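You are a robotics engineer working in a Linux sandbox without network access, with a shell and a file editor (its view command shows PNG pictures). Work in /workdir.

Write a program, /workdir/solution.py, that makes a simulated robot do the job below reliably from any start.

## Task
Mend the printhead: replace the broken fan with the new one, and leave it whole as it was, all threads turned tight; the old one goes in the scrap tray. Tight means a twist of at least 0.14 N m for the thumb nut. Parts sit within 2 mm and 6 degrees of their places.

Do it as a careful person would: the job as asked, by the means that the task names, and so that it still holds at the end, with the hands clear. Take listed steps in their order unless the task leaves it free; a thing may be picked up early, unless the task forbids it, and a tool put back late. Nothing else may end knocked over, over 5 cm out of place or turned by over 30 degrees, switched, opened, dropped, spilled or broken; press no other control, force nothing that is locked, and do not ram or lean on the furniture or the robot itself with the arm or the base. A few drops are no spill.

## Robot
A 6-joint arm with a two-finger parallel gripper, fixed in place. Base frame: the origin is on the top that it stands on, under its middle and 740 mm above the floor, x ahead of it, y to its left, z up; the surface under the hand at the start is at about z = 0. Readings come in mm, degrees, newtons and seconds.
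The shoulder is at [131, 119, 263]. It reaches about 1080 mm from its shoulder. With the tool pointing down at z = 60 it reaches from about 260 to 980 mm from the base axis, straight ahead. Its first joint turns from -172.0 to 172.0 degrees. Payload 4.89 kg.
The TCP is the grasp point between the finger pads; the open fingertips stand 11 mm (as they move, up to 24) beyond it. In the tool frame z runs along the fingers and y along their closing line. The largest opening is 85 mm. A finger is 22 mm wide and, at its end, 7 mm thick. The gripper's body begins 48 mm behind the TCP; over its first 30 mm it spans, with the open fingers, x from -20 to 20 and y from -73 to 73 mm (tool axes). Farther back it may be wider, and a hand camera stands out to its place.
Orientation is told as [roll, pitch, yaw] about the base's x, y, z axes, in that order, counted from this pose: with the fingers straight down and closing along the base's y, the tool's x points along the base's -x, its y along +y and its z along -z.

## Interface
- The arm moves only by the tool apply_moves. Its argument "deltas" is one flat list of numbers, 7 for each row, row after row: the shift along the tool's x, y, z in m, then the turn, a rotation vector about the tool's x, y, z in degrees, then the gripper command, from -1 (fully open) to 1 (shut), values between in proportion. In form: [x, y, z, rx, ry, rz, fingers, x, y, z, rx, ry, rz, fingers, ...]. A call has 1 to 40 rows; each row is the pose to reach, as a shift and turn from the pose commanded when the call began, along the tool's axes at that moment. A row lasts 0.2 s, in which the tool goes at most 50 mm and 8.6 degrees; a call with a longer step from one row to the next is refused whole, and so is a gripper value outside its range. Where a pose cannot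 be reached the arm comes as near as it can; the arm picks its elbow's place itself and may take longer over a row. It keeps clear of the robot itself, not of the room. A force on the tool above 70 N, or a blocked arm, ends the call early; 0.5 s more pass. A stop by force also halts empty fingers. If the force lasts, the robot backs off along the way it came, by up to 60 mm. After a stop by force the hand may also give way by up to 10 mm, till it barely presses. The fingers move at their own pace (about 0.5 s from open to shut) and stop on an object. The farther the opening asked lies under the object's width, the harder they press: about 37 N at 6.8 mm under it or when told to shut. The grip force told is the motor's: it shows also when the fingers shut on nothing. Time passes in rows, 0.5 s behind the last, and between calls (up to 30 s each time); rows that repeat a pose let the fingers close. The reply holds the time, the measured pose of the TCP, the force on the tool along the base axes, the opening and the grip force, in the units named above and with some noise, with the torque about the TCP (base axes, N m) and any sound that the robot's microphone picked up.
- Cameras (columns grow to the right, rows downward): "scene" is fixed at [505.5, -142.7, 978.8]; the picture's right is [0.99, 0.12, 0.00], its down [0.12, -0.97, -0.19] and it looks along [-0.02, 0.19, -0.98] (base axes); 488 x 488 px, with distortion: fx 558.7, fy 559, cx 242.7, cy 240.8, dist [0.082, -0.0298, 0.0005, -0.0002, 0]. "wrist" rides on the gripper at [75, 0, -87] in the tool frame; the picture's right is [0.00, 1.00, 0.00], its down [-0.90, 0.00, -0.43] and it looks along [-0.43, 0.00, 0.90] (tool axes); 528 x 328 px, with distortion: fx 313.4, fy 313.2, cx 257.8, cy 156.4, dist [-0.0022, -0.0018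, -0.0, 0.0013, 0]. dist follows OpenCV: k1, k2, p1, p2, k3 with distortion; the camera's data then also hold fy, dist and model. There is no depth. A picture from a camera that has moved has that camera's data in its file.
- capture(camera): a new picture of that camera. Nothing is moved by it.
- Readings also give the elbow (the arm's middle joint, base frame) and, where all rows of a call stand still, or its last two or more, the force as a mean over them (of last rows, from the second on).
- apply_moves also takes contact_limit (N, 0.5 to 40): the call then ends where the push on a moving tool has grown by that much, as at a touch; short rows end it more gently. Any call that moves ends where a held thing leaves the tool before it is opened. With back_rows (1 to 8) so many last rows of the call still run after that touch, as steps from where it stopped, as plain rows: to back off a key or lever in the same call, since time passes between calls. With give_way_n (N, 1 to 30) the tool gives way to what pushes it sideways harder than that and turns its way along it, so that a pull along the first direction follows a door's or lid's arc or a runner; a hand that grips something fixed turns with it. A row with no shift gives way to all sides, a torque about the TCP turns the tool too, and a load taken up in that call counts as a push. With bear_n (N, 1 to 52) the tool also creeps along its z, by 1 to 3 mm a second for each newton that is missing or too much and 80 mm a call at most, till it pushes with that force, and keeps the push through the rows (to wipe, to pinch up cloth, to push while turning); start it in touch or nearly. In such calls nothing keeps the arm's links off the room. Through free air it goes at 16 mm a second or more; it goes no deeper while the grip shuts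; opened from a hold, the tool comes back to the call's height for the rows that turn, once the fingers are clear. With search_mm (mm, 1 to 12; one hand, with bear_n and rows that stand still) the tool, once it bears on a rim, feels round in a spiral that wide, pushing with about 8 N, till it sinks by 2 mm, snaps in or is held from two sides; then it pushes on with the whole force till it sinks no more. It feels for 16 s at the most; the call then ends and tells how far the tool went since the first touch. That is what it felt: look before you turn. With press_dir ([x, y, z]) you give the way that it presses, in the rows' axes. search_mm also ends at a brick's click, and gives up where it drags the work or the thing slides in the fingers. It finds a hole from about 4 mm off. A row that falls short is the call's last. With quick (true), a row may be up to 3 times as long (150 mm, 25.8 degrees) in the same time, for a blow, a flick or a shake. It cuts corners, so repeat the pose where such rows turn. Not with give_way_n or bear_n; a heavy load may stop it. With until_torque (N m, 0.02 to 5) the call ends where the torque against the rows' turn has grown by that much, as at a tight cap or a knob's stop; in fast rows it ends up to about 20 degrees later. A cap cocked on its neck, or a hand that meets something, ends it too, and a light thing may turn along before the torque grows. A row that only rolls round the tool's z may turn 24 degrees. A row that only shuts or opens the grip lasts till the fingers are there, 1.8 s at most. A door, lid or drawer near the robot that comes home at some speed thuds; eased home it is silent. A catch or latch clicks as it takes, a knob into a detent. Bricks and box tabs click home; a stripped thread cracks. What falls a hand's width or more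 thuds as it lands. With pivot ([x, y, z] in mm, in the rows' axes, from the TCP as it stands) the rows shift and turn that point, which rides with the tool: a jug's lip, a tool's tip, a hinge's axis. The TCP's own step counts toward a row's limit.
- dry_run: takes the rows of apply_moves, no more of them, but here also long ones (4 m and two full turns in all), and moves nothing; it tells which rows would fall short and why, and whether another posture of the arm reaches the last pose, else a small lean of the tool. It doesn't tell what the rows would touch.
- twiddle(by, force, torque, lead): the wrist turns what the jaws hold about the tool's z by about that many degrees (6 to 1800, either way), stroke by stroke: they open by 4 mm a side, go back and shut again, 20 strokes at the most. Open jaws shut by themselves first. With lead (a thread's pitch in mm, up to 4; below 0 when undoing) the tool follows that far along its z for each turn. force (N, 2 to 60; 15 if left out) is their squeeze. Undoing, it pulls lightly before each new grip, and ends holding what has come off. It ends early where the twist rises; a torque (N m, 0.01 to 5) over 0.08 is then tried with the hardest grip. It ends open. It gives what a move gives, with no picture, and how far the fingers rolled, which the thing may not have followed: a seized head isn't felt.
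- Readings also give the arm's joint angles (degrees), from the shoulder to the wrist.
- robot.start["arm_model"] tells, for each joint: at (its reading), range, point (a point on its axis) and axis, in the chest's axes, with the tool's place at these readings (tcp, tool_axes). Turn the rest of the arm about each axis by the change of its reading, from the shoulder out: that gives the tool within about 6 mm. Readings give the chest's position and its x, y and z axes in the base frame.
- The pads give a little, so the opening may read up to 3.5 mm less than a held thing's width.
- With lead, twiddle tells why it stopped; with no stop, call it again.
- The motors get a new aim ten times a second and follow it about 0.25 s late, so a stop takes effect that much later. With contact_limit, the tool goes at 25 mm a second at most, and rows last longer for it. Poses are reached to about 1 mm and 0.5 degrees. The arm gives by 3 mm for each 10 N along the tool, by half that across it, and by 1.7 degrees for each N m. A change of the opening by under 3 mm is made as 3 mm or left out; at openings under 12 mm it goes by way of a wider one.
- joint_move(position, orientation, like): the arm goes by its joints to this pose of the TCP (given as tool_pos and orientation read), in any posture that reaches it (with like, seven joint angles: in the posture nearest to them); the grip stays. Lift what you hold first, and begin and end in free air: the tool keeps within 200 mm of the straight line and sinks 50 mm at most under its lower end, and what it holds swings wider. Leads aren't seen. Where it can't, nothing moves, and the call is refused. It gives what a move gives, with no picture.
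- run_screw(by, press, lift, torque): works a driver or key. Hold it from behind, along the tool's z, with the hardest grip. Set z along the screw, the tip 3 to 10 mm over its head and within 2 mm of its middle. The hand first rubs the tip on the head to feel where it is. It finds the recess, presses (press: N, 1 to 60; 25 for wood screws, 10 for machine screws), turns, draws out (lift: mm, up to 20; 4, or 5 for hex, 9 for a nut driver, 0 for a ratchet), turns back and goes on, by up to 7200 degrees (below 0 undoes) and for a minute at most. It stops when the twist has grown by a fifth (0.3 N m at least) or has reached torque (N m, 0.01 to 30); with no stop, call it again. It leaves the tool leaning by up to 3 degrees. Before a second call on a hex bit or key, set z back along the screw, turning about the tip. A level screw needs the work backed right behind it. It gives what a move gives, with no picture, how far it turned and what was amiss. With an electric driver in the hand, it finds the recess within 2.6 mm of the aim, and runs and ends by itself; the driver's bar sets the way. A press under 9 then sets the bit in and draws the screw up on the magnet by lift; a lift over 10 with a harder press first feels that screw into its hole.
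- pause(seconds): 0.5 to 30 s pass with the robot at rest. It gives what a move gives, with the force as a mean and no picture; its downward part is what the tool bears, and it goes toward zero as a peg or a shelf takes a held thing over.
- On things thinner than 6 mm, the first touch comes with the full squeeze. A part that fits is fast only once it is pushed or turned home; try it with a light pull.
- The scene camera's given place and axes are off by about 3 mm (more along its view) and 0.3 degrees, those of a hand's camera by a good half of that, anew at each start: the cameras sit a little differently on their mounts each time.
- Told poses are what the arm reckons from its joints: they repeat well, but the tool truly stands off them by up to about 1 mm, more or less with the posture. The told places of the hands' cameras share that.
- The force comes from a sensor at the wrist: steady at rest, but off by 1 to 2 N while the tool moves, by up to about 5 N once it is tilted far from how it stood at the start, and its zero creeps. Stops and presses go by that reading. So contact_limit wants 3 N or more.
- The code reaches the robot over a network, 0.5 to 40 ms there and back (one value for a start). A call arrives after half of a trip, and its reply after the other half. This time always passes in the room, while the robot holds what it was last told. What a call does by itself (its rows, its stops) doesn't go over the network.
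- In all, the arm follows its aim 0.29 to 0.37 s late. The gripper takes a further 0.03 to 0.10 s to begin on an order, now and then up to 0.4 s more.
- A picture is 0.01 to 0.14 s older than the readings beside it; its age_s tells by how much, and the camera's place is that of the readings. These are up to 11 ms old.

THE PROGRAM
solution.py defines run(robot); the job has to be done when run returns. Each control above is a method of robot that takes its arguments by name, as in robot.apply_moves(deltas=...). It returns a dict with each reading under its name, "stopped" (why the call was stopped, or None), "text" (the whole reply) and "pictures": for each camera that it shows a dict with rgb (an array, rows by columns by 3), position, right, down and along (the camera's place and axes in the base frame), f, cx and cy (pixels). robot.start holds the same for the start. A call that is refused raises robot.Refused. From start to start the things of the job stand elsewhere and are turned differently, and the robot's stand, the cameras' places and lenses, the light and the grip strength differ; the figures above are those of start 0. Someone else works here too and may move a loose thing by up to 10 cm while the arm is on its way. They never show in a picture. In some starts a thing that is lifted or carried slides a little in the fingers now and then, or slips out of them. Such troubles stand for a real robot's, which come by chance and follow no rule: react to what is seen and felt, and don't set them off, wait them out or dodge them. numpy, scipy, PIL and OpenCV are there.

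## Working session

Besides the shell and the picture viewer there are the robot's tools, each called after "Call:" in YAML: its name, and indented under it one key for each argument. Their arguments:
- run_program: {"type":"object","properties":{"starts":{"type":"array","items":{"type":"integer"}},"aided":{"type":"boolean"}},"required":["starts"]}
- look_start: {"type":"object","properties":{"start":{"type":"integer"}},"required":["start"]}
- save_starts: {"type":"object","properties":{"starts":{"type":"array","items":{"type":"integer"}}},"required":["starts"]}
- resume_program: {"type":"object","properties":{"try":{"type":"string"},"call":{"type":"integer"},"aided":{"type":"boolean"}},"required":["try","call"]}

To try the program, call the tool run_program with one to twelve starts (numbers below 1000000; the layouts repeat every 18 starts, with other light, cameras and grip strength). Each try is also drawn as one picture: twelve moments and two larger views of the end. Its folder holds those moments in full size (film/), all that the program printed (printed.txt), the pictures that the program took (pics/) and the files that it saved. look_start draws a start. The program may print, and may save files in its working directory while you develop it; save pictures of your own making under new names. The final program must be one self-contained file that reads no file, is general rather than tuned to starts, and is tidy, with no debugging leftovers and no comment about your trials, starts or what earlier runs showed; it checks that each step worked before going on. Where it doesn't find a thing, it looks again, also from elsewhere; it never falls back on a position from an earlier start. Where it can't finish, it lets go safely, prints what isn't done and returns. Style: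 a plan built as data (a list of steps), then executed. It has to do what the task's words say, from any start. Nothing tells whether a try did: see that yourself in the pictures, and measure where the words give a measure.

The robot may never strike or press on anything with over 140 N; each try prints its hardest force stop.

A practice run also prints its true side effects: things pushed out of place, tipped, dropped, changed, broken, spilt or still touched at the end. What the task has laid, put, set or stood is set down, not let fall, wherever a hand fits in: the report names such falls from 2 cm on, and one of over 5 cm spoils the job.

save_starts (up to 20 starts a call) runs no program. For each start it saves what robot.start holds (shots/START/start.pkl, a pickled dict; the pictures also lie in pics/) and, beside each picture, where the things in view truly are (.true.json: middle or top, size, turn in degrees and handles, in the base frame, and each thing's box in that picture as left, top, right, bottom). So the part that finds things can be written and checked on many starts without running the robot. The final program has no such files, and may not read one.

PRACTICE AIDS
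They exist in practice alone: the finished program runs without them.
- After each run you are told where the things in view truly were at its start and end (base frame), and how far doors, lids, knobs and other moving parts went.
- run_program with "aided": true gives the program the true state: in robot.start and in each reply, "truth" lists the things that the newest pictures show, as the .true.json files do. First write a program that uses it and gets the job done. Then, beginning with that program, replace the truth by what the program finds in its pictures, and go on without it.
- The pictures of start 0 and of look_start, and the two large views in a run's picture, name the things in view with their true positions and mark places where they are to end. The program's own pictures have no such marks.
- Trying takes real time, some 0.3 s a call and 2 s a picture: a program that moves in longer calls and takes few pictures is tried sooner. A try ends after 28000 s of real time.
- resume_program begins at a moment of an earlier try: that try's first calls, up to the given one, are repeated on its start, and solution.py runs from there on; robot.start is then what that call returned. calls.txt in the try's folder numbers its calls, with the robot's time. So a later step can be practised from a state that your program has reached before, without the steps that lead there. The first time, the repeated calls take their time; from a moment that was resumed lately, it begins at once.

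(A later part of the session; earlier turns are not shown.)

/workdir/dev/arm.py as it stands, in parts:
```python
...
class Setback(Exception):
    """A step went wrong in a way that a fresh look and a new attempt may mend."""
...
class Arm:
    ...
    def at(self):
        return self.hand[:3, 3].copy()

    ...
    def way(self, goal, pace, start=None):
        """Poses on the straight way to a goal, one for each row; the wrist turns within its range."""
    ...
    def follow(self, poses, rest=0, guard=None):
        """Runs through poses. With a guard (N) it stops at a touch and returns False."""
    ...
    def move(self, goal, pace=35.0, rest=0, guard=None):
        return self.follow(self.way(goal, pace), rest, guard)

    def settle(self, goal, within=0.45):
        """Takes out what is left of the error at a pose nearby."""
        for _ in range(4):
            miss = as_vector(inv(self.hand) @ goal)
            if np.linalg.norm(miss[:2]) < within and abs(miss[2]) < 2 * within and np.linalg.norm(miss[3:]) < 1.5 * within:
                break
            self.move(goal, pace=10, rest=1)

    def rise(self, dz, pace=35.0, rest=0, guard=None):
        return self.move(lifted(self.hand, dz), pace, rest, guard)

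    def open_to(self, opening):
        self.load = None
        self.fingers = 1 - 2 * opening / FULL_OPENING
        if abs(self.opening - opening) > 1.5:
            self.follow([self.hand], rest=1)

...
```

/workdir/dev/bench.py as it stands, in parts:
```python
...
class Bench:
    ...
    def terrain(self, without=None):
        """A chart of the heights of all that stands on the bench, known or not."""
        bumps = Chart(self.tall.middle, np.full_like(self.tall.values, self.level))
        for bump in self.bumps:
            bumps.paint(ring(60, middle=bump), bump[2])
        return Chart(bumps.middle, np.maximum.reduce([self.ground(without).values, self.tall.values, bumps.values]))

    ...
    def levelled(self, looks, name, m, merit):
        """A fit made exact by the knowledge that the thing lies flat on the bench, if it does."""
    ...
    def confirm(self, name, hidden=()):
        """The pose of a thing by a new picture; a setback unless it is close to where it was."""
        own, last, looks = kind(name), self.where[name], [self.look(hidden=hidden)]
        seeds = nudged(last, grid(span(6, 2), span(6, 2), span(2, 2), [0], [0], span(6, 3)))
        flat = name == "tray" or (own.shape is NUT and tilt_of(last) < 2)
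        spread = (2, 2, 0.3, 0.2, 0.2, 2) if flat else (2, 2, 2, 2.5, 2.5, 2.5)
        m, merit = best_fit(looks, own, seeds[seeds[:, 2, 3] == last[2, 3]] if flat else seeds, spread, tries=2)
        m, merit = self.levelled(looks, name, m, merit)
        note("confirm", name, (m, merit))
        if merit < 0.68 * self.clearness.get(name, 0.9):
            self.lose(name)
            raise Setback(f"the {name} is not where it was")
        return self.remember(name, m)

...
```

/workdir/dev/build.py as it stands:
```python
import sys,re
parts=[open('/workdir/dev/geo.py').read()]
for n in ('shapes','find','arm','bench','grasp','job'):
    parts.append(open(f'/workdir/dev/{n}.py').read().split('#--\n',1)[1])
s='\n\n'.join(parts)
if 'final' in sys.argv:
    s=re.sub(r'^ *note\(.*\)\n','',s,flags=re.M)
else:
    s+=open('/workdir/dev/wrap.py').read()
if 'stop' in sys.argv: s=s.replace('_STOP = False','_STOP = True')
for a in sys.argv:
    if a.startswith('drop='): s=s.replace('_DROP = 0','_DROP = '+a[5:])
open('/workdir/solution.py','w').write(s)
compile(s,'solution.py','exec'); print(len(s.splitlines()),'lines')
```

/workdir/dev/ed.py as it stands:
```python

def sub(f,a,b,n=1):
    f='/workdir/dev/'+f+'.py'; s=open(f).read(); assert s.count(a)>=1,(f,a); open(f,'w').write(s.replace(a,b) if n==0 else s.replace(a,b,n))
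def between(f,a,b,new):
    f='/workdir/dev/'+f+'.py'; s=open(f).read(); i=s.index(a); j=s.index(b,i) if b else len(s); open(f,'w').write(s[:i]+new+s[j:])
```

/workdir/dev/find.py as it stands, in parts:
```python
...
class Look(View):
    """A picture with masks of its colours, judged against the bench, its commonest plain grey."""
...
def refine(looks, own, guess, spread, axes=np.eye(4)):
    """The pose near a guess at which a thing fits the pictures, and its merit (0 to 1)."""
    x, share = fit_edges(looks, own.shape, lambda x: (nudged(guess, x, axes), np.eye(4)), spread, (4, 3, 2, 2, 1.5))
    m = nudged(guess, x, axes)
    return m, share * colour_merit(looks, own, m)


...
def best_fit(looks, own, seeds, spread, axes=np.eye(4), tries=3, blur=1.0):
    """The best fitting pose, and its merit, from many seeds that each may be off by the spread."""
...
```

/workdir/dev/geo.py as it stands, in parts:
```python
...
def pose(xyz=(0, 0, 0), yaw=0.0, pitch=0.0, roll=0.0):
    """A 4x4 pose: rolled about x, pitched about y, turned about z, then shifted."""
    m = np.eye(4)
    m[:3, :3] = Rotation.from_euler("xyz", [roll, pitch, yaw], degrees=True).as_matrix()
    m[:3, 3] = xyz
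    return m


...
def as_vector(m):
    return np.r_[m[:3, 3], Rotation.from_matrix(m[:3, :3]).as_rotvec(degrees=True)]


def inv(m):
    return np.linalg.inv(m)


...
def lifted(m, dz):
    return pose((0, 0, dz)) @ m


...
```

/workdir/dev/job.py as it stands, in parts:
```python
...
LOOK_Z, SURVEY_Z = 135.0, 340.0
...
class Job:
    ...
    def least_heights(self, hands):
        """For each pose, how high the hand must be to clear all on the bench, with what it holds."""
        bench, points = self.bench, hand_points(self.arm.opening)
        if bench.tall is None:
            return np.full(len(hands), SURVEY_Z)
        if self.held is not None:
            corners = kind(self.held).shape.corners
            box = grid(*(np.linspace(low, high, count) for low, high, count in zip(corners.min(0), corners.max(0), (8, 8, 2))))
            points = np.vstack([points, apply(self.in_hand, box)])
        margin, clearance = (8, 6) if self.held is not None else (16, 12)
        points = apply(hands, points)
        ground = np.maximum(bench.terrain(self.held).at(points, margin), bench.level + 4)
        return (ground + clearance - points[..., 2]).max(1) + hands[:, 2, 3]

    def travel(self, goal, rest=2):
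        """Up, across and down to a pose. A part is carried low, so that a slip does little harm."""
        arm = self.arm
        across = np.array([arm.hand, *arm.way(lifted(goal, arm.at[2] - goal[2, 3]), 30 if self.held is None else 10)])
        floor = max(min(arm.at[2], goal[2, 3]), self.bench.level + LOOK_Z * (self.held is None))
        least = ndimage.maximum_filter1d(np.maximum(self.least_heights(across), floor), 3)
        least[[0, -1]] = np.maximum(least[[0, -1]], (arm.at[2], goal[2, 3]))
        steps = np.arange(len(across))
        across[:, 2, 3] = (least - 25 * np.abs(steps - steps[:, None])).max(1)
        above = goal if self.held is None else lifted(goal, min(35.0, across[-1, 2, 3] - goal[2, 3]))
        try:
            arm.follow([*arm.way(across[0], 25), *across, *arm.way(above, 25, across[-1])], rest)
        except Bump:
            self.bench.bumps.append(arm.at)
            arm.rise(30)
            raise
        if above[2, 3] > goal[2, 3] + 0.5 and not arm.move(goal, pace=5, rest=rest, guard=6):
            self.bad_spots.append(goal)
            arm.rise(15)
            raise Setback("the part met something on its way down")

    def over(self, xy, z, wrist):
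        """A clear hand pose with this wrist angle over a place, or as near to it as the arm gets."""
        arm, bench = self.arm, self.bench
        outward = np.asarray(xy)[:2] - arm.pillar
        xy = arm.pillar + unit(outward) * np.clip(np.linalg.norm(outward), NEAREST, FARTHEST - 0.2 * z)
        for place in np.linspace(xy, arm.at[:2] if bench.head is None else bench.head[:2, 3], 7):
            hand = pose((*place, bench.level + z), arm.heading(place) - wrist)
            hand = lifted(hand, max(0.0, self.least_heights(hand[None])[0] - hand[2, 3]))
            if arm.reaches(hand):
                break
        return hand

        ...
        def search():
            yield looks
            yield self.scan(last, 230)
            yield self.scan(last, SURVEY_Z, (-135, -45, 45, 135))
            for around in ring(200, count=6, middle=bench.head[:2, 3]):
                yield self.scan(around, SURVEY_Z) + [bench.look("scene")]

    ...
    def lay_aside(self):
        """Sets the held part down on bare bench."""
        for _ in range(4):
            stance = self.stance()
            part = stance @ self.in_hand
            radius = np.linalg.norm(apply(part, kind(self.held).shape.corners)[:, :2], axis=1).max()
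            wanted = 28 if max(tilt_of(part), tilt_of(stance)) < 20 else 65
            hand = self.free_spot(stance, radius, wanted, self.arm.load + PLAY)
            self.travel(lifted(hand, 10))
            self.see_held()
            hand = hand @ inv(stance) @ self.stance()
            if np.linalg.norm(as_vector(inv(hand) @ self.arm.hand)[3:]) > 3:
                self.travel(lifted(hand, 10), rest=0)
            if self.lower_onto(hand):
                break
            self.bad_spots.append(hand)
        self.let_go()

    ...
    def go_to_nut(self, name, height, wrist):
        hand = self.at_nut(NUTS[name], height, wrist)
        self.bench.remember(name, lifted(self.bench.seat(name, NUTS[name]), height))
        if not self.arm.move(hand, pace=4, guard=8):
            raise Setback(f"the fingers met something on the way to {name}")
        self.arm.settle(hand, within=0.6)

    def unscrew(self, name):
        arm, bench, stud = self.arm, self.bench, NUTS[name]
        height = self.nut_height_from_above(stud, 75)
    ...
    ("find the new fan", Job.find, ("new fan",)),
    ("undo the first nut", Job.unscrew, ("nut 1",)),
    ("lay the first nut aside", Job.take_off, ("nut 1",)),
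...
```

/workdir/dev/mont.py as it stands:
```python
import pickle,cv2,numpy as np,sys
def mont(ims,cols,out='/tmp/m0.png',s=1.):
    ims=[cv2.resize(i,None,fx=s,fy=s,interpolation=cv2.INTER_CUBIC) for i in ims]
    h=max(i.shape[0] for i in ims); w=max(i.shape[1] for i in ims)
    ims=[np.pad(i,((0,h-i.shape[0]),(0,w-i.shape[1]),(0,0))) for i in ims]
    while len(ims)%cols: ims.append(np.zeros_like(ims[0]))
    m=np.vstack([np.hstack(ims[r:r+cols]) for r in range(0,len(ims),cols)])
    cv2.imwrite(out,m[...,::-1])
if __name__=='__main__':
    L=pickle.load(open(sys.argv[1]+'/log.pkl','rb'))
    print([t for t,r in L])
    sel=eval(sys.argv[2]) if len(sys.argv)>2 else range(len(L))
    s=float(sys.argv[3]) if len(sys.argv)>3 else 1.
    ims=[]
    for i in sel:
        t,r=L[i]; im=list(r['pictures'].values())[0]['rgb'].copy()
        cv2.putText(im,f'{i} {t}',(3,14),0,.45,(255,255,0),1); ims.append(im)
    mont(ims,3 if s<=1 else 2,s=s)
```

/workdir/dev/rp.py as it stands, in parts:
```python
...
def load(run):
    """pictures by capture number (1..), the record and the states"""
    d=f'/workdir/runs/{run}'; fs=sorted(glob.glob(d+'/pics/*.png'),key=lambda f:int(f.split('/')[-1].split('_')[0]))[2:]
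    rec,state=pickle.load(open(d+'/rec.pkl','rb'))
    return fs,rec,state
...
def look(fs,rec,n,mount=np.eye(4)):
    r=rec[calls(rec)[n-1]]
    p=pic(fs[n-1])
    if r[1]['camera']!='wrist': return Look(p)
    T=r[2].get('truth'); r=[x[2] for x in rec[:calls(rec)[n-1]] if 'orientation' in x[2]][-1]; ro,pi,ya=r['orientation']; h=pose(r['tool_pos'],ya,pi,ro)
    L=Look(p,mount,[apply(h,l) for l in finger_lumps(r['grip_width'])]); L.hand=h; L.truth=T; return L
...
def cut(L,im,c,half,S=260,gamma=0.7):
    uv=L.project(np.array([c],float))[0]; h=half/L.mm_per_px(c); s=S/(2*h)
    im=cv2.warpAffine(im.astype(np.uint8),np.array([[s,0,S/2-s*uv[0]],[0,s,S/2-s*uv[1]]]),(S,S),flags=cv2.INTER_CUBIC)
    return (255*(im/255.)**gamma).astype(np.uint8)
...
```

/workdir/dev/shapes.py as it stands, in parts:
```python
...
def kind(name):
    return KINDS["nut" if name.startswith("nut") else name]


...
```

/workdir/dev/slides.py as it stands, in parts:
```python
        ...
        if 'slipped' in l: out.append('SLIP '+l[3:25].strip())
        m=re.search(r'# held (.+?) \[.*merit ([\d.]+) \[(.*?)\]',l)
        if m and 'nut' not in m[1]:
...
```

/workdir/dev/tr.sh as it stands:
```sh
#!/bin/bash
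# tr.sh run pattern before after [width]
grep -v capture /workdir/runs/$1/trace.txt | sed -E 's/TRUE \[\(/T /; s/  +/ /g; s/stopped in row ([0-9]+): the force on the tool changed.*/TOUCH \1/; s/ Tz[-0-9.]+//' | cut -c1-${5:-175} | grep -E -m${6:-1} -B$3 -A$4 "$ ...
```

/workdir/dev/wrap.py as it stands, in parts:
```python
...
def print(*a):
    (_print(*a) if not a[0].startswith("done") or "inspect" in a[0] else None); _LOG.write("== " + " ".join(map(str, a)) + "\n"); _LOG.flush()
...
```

View /workdir/runs/016_start5/film.png

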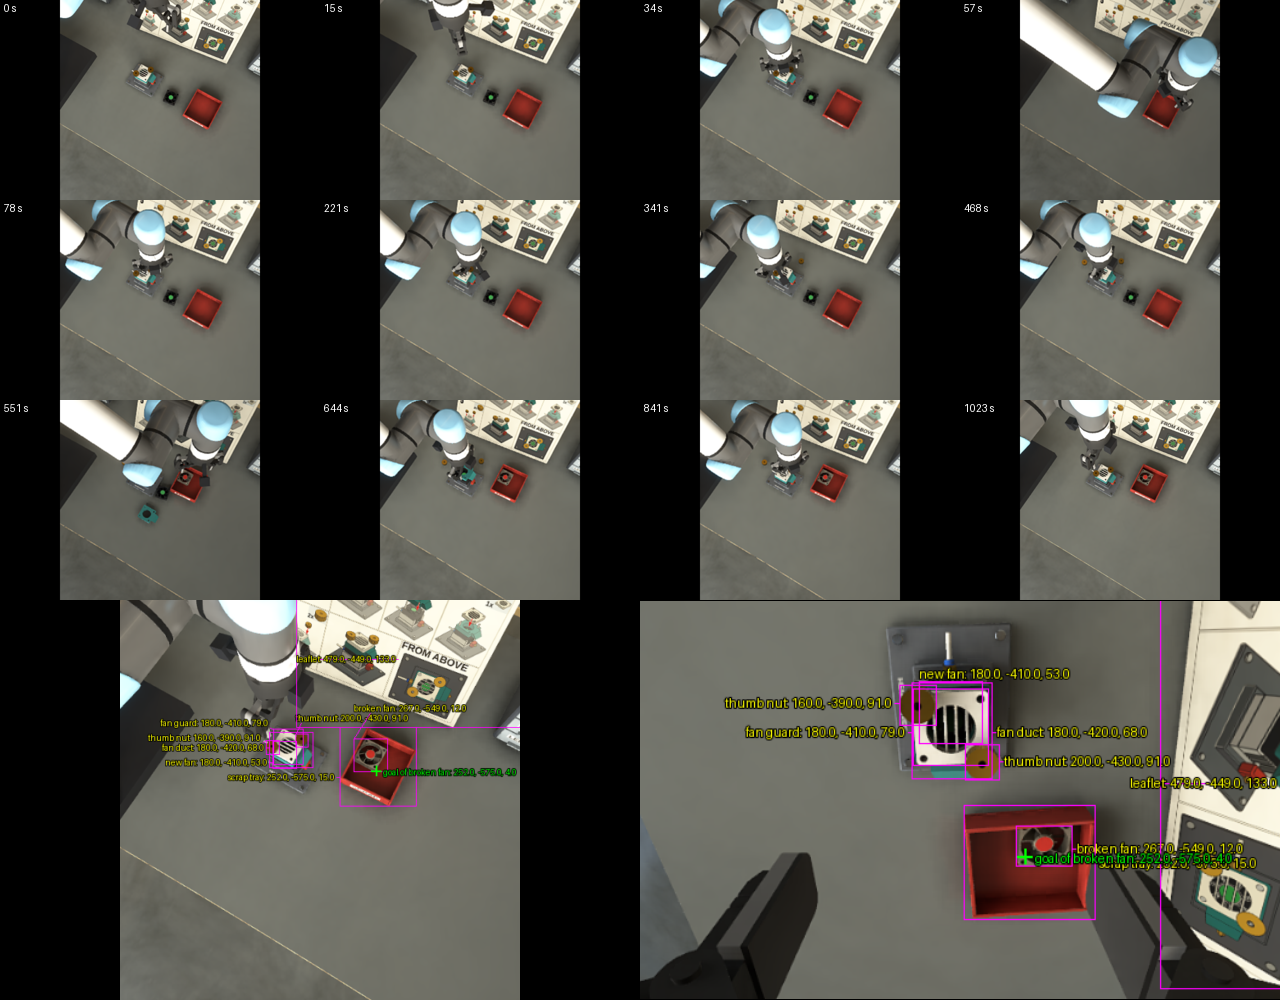

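```bash
cd /workdir; cat > dev/a.py <<'E'
from rp import *
import re
for run in ('015_start0','016_start4','016_start11'):
    fs,rec,st=load(run)
    for i,(n,kw,r) in enumerate(rec):
        if 'limit at' in (r.get('stopped') or ''): print(run,i+1,n,r['text'][:900].replace('\n',' | '),'\n')
ims=[]
for run in sorted(glob.glob('/workdir/runs/016_*')):
    run=run.split('/')[-1]; fs,rec,st=load(run); lines=open(f'/workdir/runs/{run}/trace.txt').read().split('\n')
    for i,l in enumerate(lines):
        if '# confirm tray' in l:
            print(run,l[10:130]); ims.append(cv2.imread(fs[int(lines[i-1].split()[-1])-1])[...,::-1])
    # when did things move on their own
    last={}
    for i,(n,kw,r) in enumerate(rec):
        for x in r.get('truth',[]):
            if x['name']=='new fan' and 'centre' in x:
                c=np.array(x['centre'])
                if 'c' in last and c[2]<9 and last['c'][2]<9 and np.linalg.norm(c-last['c'])>10: print('   new fan moved between calls',last['i'],i+1,last['c'],c,[k for k,v in st.items() if v['call']<=i][-1])
                last=dict(c=c,i=i+1)
mont(ims[:6],3,s=.9)
E
python3 dev/a.py; dev/tr.sh 016_start11 "limit at" 4 8; dev/tr.sh 016_start4 "limit at" 4 2
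```

```text
015_start0 105 apply_moves t: 476.3 | tool_pos: [369.9, 1.8, 37.3] | orientation: [-0.3, -0.4, 0.0] | ft_force: [-0.1, -0.4, 2.8] | mean force: [-0.84, 2.06, 14.29] | wrist_torque: [0.05, 0.05, -0.02] | grip_width: 32.0 | finger_force: 0.1 | joint angles: [-25.2, 17.9, 0.0, 155.3, 173.6, 90.1, -25.2] | elbow: [181.0, -48.7, 668.0] | joints allow a turn about the tool's z of: [200.0, -150.0] | chest position: [0.0, 0.1, 263.0] | chest axes: [[1.0, -0.0001, 0.0], [0.0001, 1.0, 0.0], [0.0, 0.0, 1.0]] | stops so far: 1, the hardest at 70 N | stopped in row 21: the force on the tool passed its limit at 70 N (the readings are from after the stop); the commanded pose is now the measured one 

016_start4 198 apply_moves t: 556.8 | tool_pos: [629.4, 150.4, 34.5] | orientation: [0.0, -0.3, -13.0] | ft_force: [-1.2, 0.2, 0.2] | wrist_torque: [-0.03, -0.16, 0.01] | grip_width: 50.0 | finger_force: 0.0 | joint angles: [1.7, 37.0, 0.0, 109.4, 146.7, 90.1, 14.7] | elbow: [314.9, 14.9, 603.0] | joints allow a turn about the tool's z of: [160.0, -190.0] | chest position: [-0.0, -0.0, 262.9] | chest axes: [[1.0, 0.0, 0.0], [0.0, 1.0, 0.0], [0.0, 0.0, 1.0]] | stops so far: 1, the hardest at 70 N | stopped in row 6: the force on the tool passed its limit at 70 N (the readings are from after the stop); the commanded pose is now the measured one 

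016_start11 72 twiddle t: 82.0 | tool_pos: [445.3, -233.6, 112.6] | orientation: [-0.2, -0.2, -123.7] | ft_force: [0.0, 0.0, 0.3] | wrist_torque: [-0.01, -0.01, 0.0] | grip_width: 23.9 | finger_force: 0.1 | joint angles: [-48.4, 14.3, 0.0, 130.5, 144.6, 90.2, 75.3] | elbow: [134.9, -74.1, 674.9] | chest position: [0.2, -0.0, 263.1] | chest axes: [[1.0, 0.0, 0.0], [0.0, 1.0, 0.0], [0.0, 0.0, 1.0]] | stops so far: 1, the hardest at 70 N | stopped: the force on the tool passed its limit at 70 N (the readings are from after the stop); the commanded pose is now the measured one | fingers rolled: 0.0 | strokes: 0 

016_start11 rm tray [ 556.52 -392.11   14.39] yaw 81.1 tilt 0.1 merit 0.89 TRUE [([557.0, -392.0, 15.0], -99.0, 0)]
016_start12 rm tray [185.07 530.36  14.19] yaw -89.8 tilt 0.0 merit 0.90 TRUE [([185.0, 530.0, 15.0], -90.0, 0)]
   new fan moved between calls 182 183 [ 67. 725.   8.] [ 15. 725.   8.] fit the new fan
016_start13 rm tray [186.45 555.99  14.17] yaw 69.1 tilt 0.1 merit 0.91 TRUE [([186.0, 556.0, 15.0], 69.0, 0)]
016_start14 rm tray [720.06  84.21  15.58] yaw -0.3 tilt 0.1 merit 0.72 TRUE [([720.0, 85.0, 15.0], 0.0, 0)]
   new fan moved between calls 188 189 [530. -29.   8.] [603. -51.   8.] fit the new fan
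016_start15 rm tray [184.66 530.67  14.39] yaw -89.9 tilt 0.0 merit 0.85 TRUE [([185.0, 530.0, 15.0], -90.0, 0)]
016_start16 rm tray [771.11  84.58  14.19] yaw 0.1 tilt 0.0 merit 0.93 TRUE [([770.0, 85.0, 15.0], 0.0, 0)]
016_start17 rm tray [ 273.77 -518.24   14.2 ] yaw 30.3 tilt 0.4 merit 0.85 TRUE [([274.0, -517.0, 15.0], 30.0, 0)]
016_start2 rm tray [ 166.04 -686.8    14.15] yaw -6.2 tilt 0.0 merit 0.86 TRUE [([166.0, -688.0, 15.0], -6.0, 0)]
016_start4 rm tray [722.27  30.03  14.62] yaw -9.0 tilt 0.0 merit 0.89 TRUE [([722.0, 31.0, 15.0], 171.0, 0)]
016_start5 rm tray [ 185.57 -674.65   14.45] yaw 90.4 tilt 0.1 merit 0.47 TRUE [([185.0, -670.0, 15.0], -90.0, 0)]
   new fan moved between calls 195 196 [ 165. -540.    8.] [ 166. -502.    8.] put the broken fan in the scrap tray
194 apply [9, 7] t552.4 [641.1, 157.0, 23.8] [-0.1, 0.0, -14.0] F[-0.8, 1.1, 0.8] w63.6 f0.0 j7 16.3 
195 apply [3] t553.9 [641.1, 157.1, 23.9] [-0.1, 0.0, -14.0] F[-0.3, 1.0, 1.3] w50.0 f41.5 j7 16.3 
 # held new fan [641.11 156.25 7.51] yaw -14.0 tilt 0.6 merit 0.77 [ 0.22 -0.79 -16.39 -0.14 -0.53 0.01] T [641.0, 157.0, 8.0], -104.0, 0)]
197 apply [2, 14] t555.3 [640.9, 157.2, 32.0] [-0.1, 0.0, -14.0] F[-0.5, 0.5, 0.0] w50.0 f42.1 j7 16.3 
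198 apply [21] t556.8 [629.4, 150.4, 34.5] [0.0, -0.3, -13.0] F[-1.2, 0.2, 0.2] w50.0 f0.0 j7 14.7 stopped in row 6: the force on the tool passed its limit at 70 N (the readi
199 apply [1] t558.4 [629.6, 150.3, 64.7] [0.0, -0.3, -13.0] F[-0.7, 0.9, 0.0] w0.0 f33.6 j7 14.7 
== fit the new fan: the part slipped out of the fingers
```

View /tmp/m0.png

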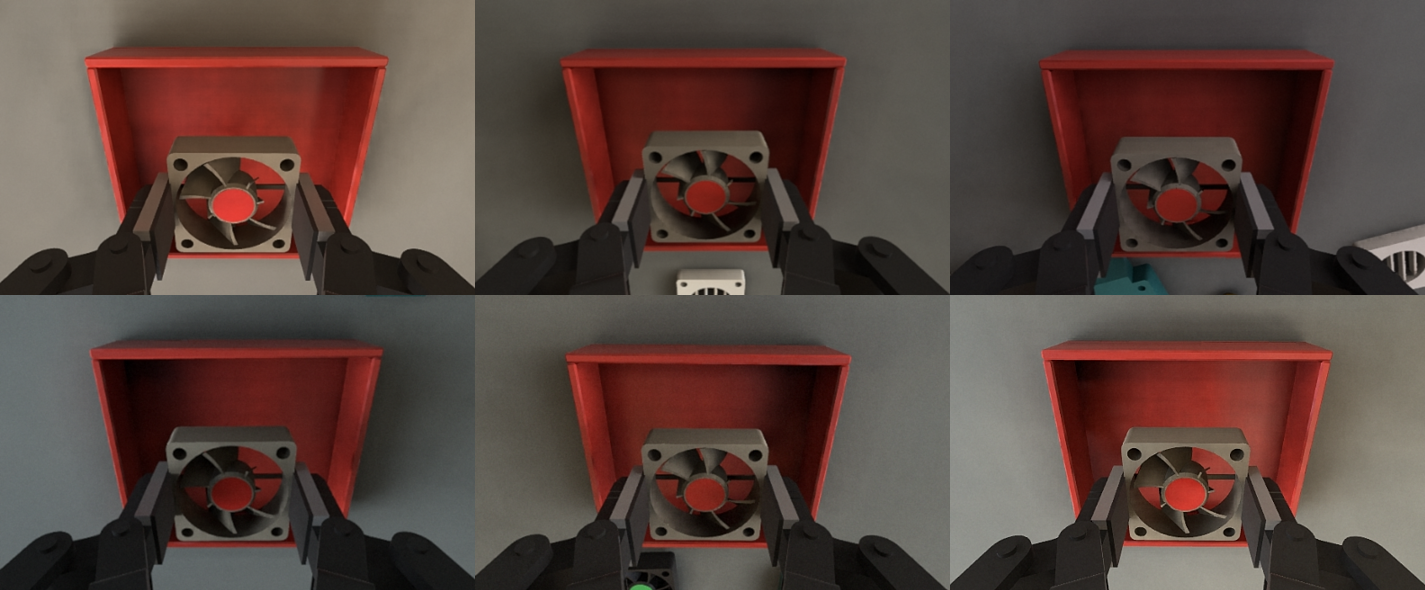

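```bash
cd /workdir; cat > dev/a.py <<'E'
from rp import *
import re
ims=[]
for run in ('016_start11','016_start16','016_start4'):
    fs,rec,st=load(run); lines=open(f'/workdir/runs/{run}/trace.txt').read().split('\n'); seen={}
    for i,l in enumerate(lines):
        for key,k in (('# confirm old fan',0),('# confirm new fan',0),('# held new fan',1)):
            if key in l:
                seen[key]=seen.get(key,-1)+1
                if seen[key]==k:
                    L=look(fs,rec,int(lines[i-1].split()[-1]),st['undo the first nut']['mount']); c=np.array(re.search(r'\[(.*?)\]',l)[1].split(),float)
                    ims.append(cut(L,L.rgb,c+(0,0,5),40,380,0.5))
L=pickle.load(open('/workdir/runs/012_start0/log.pkl','rb'))
print([(i,t) for i,(t,r) in enumerate(L) if 'new' in t])
L=pickle.load(open('/workdir/runs/010_start0/log.pkl','rb'))
print([(i,t) for i,(t,r) in enumerate(L) if 'fan' in t])
for i,(t,r) in enumerate(L):
    if 'new fan' in t and t.endswith('over') or 'new fan' in t and t.endswith('up'):
        T=[x for x in r['truth'] if x['name']=='new fan'][0]; lk=Look(r['pictures']['wrist']); ims.append(cut(lk,lk.rgb,T['centre'],40,380,0.5))
mont(ims[:12],4)
E
python3 dev/a.py
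```

```text
[]
[(0, 'broken fan'), (1, 'broken fan up'), (2, 'broken fan up'), (3, 'broken fan up'), (4, 'broken fan up'), (5, 'broken fan pre'), (6, 'broken fan held'), (7, 'broken fan down'), (8, 'broken fan left'), (9, 'broken fan side'), (10, 'broken fan side'), (11, 'broken fan side'), (12, 'broken fan side'), (13, 'broken fan pre'), (14, 'broken fan held'), (15, 'broken fan down'), (16, 'broken fan left'), (17, 'broken fan over'), (18, 'broken fan over'), (19, 'broken fan over'), (20, 'broken fan over'), (21, 'fan guard'), (22, 'fan guard up'), (23, 'fan guard up'), (24, 'fan guard up'), (25, 'fan guard up'), (26, 'fan guard pre'), (27, 'fan guard held'), (28, 'fan guard down'), (29, 'fan guard left'), (30, 'fan guard side'), (31, 'fan guard side'), (32, 'fan guard side'), (33, 'fan guard side'), (34, 'fan guard pre'), (35, 'fan guard held'), (36, 'fan guard down'), (37, 'fan guard left'), (38, 'fan guard over'), (39, 'fan guard over'), (40, 'fan guard over'), (41, 'fan guard over')]
```

View /tmp/m0.png

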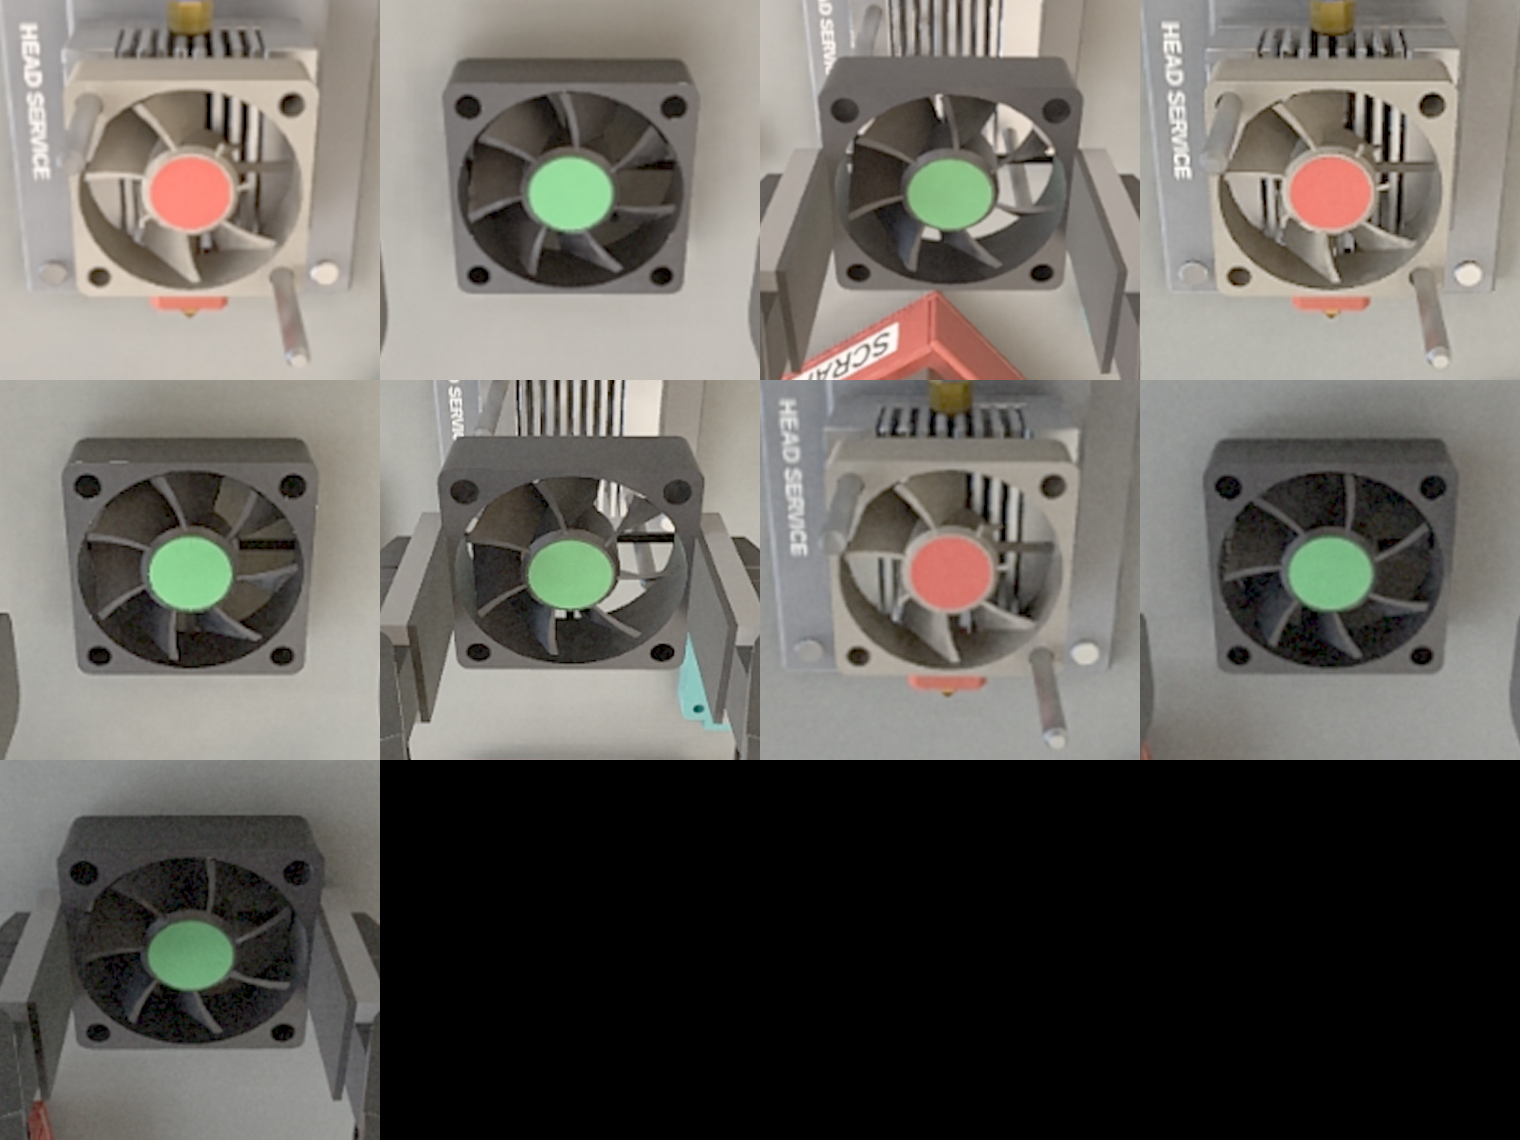

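```bash
cd /workdir; cat > dev/p1.py <<'E'
from ed import *
sub('bench','''        m, merit = best_fit(looks, own, seeds[seeds[:, 2, 3] == last[2, 3]] if flat else seeds, spread, tries=2)
        m, merit = self.levelled(looks, name, m, merit)
''','''        fits = [refine(looks, own, last, spread),
                best_fit(looks, own, seeds[seeds[:, 2, 3] == last[2, 3]] if flat else seeds, spread, tries=2)]
        m, merit = max((self.levelled(looks, name, *fit) for fit in fits), key=lambda fit: fit[1])
''')
sub('job','''        ground = np.maximum(bench.terrain(self.held).at(points, margin), bench.level + 4)
''','''        ground = np.maximum(bench.terrain(self.held).at(points, margin), bench.level + kind("tray").height)
''')
between('job','    def travel','    def over','''    def travel(self, goal, rest=2):
        """Up, across and down to a pose. A part is carried low, so that a slip does little harm."""
        arm = self.arm
        across = np.array([arm.hand, *arm.way(lifted(goal, arm.at[2] - goal[2, 3]), 30 if self.held is None else 10)])
        floor = max(min(arm.at[2], goal[2, 3]), self.bench.level + LOOK_Z * (self.held is None))
        least = ndimage.maximum_filter1d(np.maximum(self.least_heights(across), floor), 3)
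        least[[0, -1]] = np.maximum(least[[0, -1]], (arm.at[2], goal[2, 3]))
        steps = np.arange(len(across))
        across[:, 2, 3] = (least - 25 * np.abs(steps - steps[:, None])).max(1)
        gently = min(35.0, across[-1, 2, 3] - goal[2, 3]) if goal[2, 3] < self.bench.level + LOOK_Z - 5 else 0
        try:
            arm.follow([*arm.way(across[0], 25), *across, *arm.way(lifted(goal, gently), 25, across[-1])], rest)
        except Bump:
            self.bench.bumps.append(arm.at)
            arm.rise(30)
            raise
        if gently > 0.5 and not arm.move(goal, pace=5, rest=rest, guard=6):
            self.bad_spots.append(goal)
            arm.rise(15)
            raise Setback("the hand met something on its way down")

''')
sub('job','''        self.arm.settle(hand, within=0.6)

    def unscrew''','''        self.arm.settle(hand, within=0.6)
        self.arm.open_to(29)

    def unscrew''')
sub('job','''            if np.linalg.norm(as_vector(inv(hand) @ self.arm.hand)[3:]) > 3:
                self.travel(lifted(hand, 10), rest=0)
''','''            if np.linalg.norm(as_vector(inv(hand) @ self.arm.hand)[3:]) > 2:
                self.arm.move(lifted(hand, 10), pace=4, guard=6)
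''')
E
python3 dev/p1.py; python3 dev/build.py drop=0.25; python3 - <<'E'
import pickle
rec,st=pickle.load(open('/workdir/runs/016_start11/rec.pkl','rb'))
for x in rec[-1][2].get('truth',rec[-2][2].get('truth')): print(x)
print([r[2]['text'][-420:] for r in rec if r[0]=='twiddle'][-1])
E
```

```text
1638 lines
{'name': 'new fan', 'centre': [417.0, -234.0, 53.0], 'size': [50.0, 50.0, 15.0], 'yaw': 135.0, 'tilt': 0, 'foot_top_z': [46.0, 61.0]}
{'name': 'fan duct', 'centre': [424.0, -240.0, 68.0], 'size': [73.0, 54.0, 14.0], 'yaw': -45.0, 'tilt': 0, 'foot_top_z': [61.0, 75.0]}
{'name': 'fan guard', 'centre': [418.0, -233.0, 79.0], 'size': [50.0, 50.0, 9.0], 'yaw': -45.0, 'tilt': 0, 'foot_top_z': [75.0, 84.0]}
{'name': 'thumb nut', 'centre': [445.0, -233.0, 91.0], 'size': [22.0, 22.0, 15.0], 'yaw': 65.0, 'tilt': 0, 'foot_top_z': [84.0, 99.0]}
{'name': 'thumb nut', 'centre': [389.0, -233.0, 91.0], 'size': [22.0, 22.0, 15.0], 'yaw': 115.0, 'tilt': 0, 'foot_top_z': [84.0, 99.0]}
{'name': 'broken fan', 'centre': [558.0, -393.0, 12.0], 'size': [50.0, 50.0, 15.0], 'yaw': -99.0, 'tilt': 0, 'foot_top_z': [4.0, 19.0]}
{'name': 'scrap tray', 'top': [557.0, -392.0, 4.0], 'size': [98.0, 108.0], 'yaw': -99.0}
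{'name': 'scrap tray', 'centre': [557.0, -392.0, 15.0], 'size': [110.0, 120.0, 30.0], 'yaw': -99.0, 'tilt': 0, 'foot_top_z': [0.0, 30.0]}
{'name': 'leaflet', 'centre': [624.0, 21.0, 133.0], 'size': [420.0, 193.0, 265.0], 'yaw': -52.0, 'tilt': 0, 'foot_top_z': [0.0, 265.0]}
mean force: [-0.34, 1.78, 0.33]
wrist_torque: [-0.28, -0.02, -0.02]
grip_width: 32.3
finger_force: 0.1
joint angles: [-55.0, 8.9, 0.0, 138.4, 147.8, 89.6, -4.6]
elbow: [102.9, -49.9, 682.9]
chest position: [0.2, -0.0, 263.1]
chest axes: [[1.0, 0.0, 0.0], [0.0, 1.0, 0.0], [0.0, 0.0, 1.0]]
stops so far: 1, the hardest at 70 N
fingers rolled: 1077.0
strokes: 9
stopped: the twist at the wrist rose to the torque asked for
```

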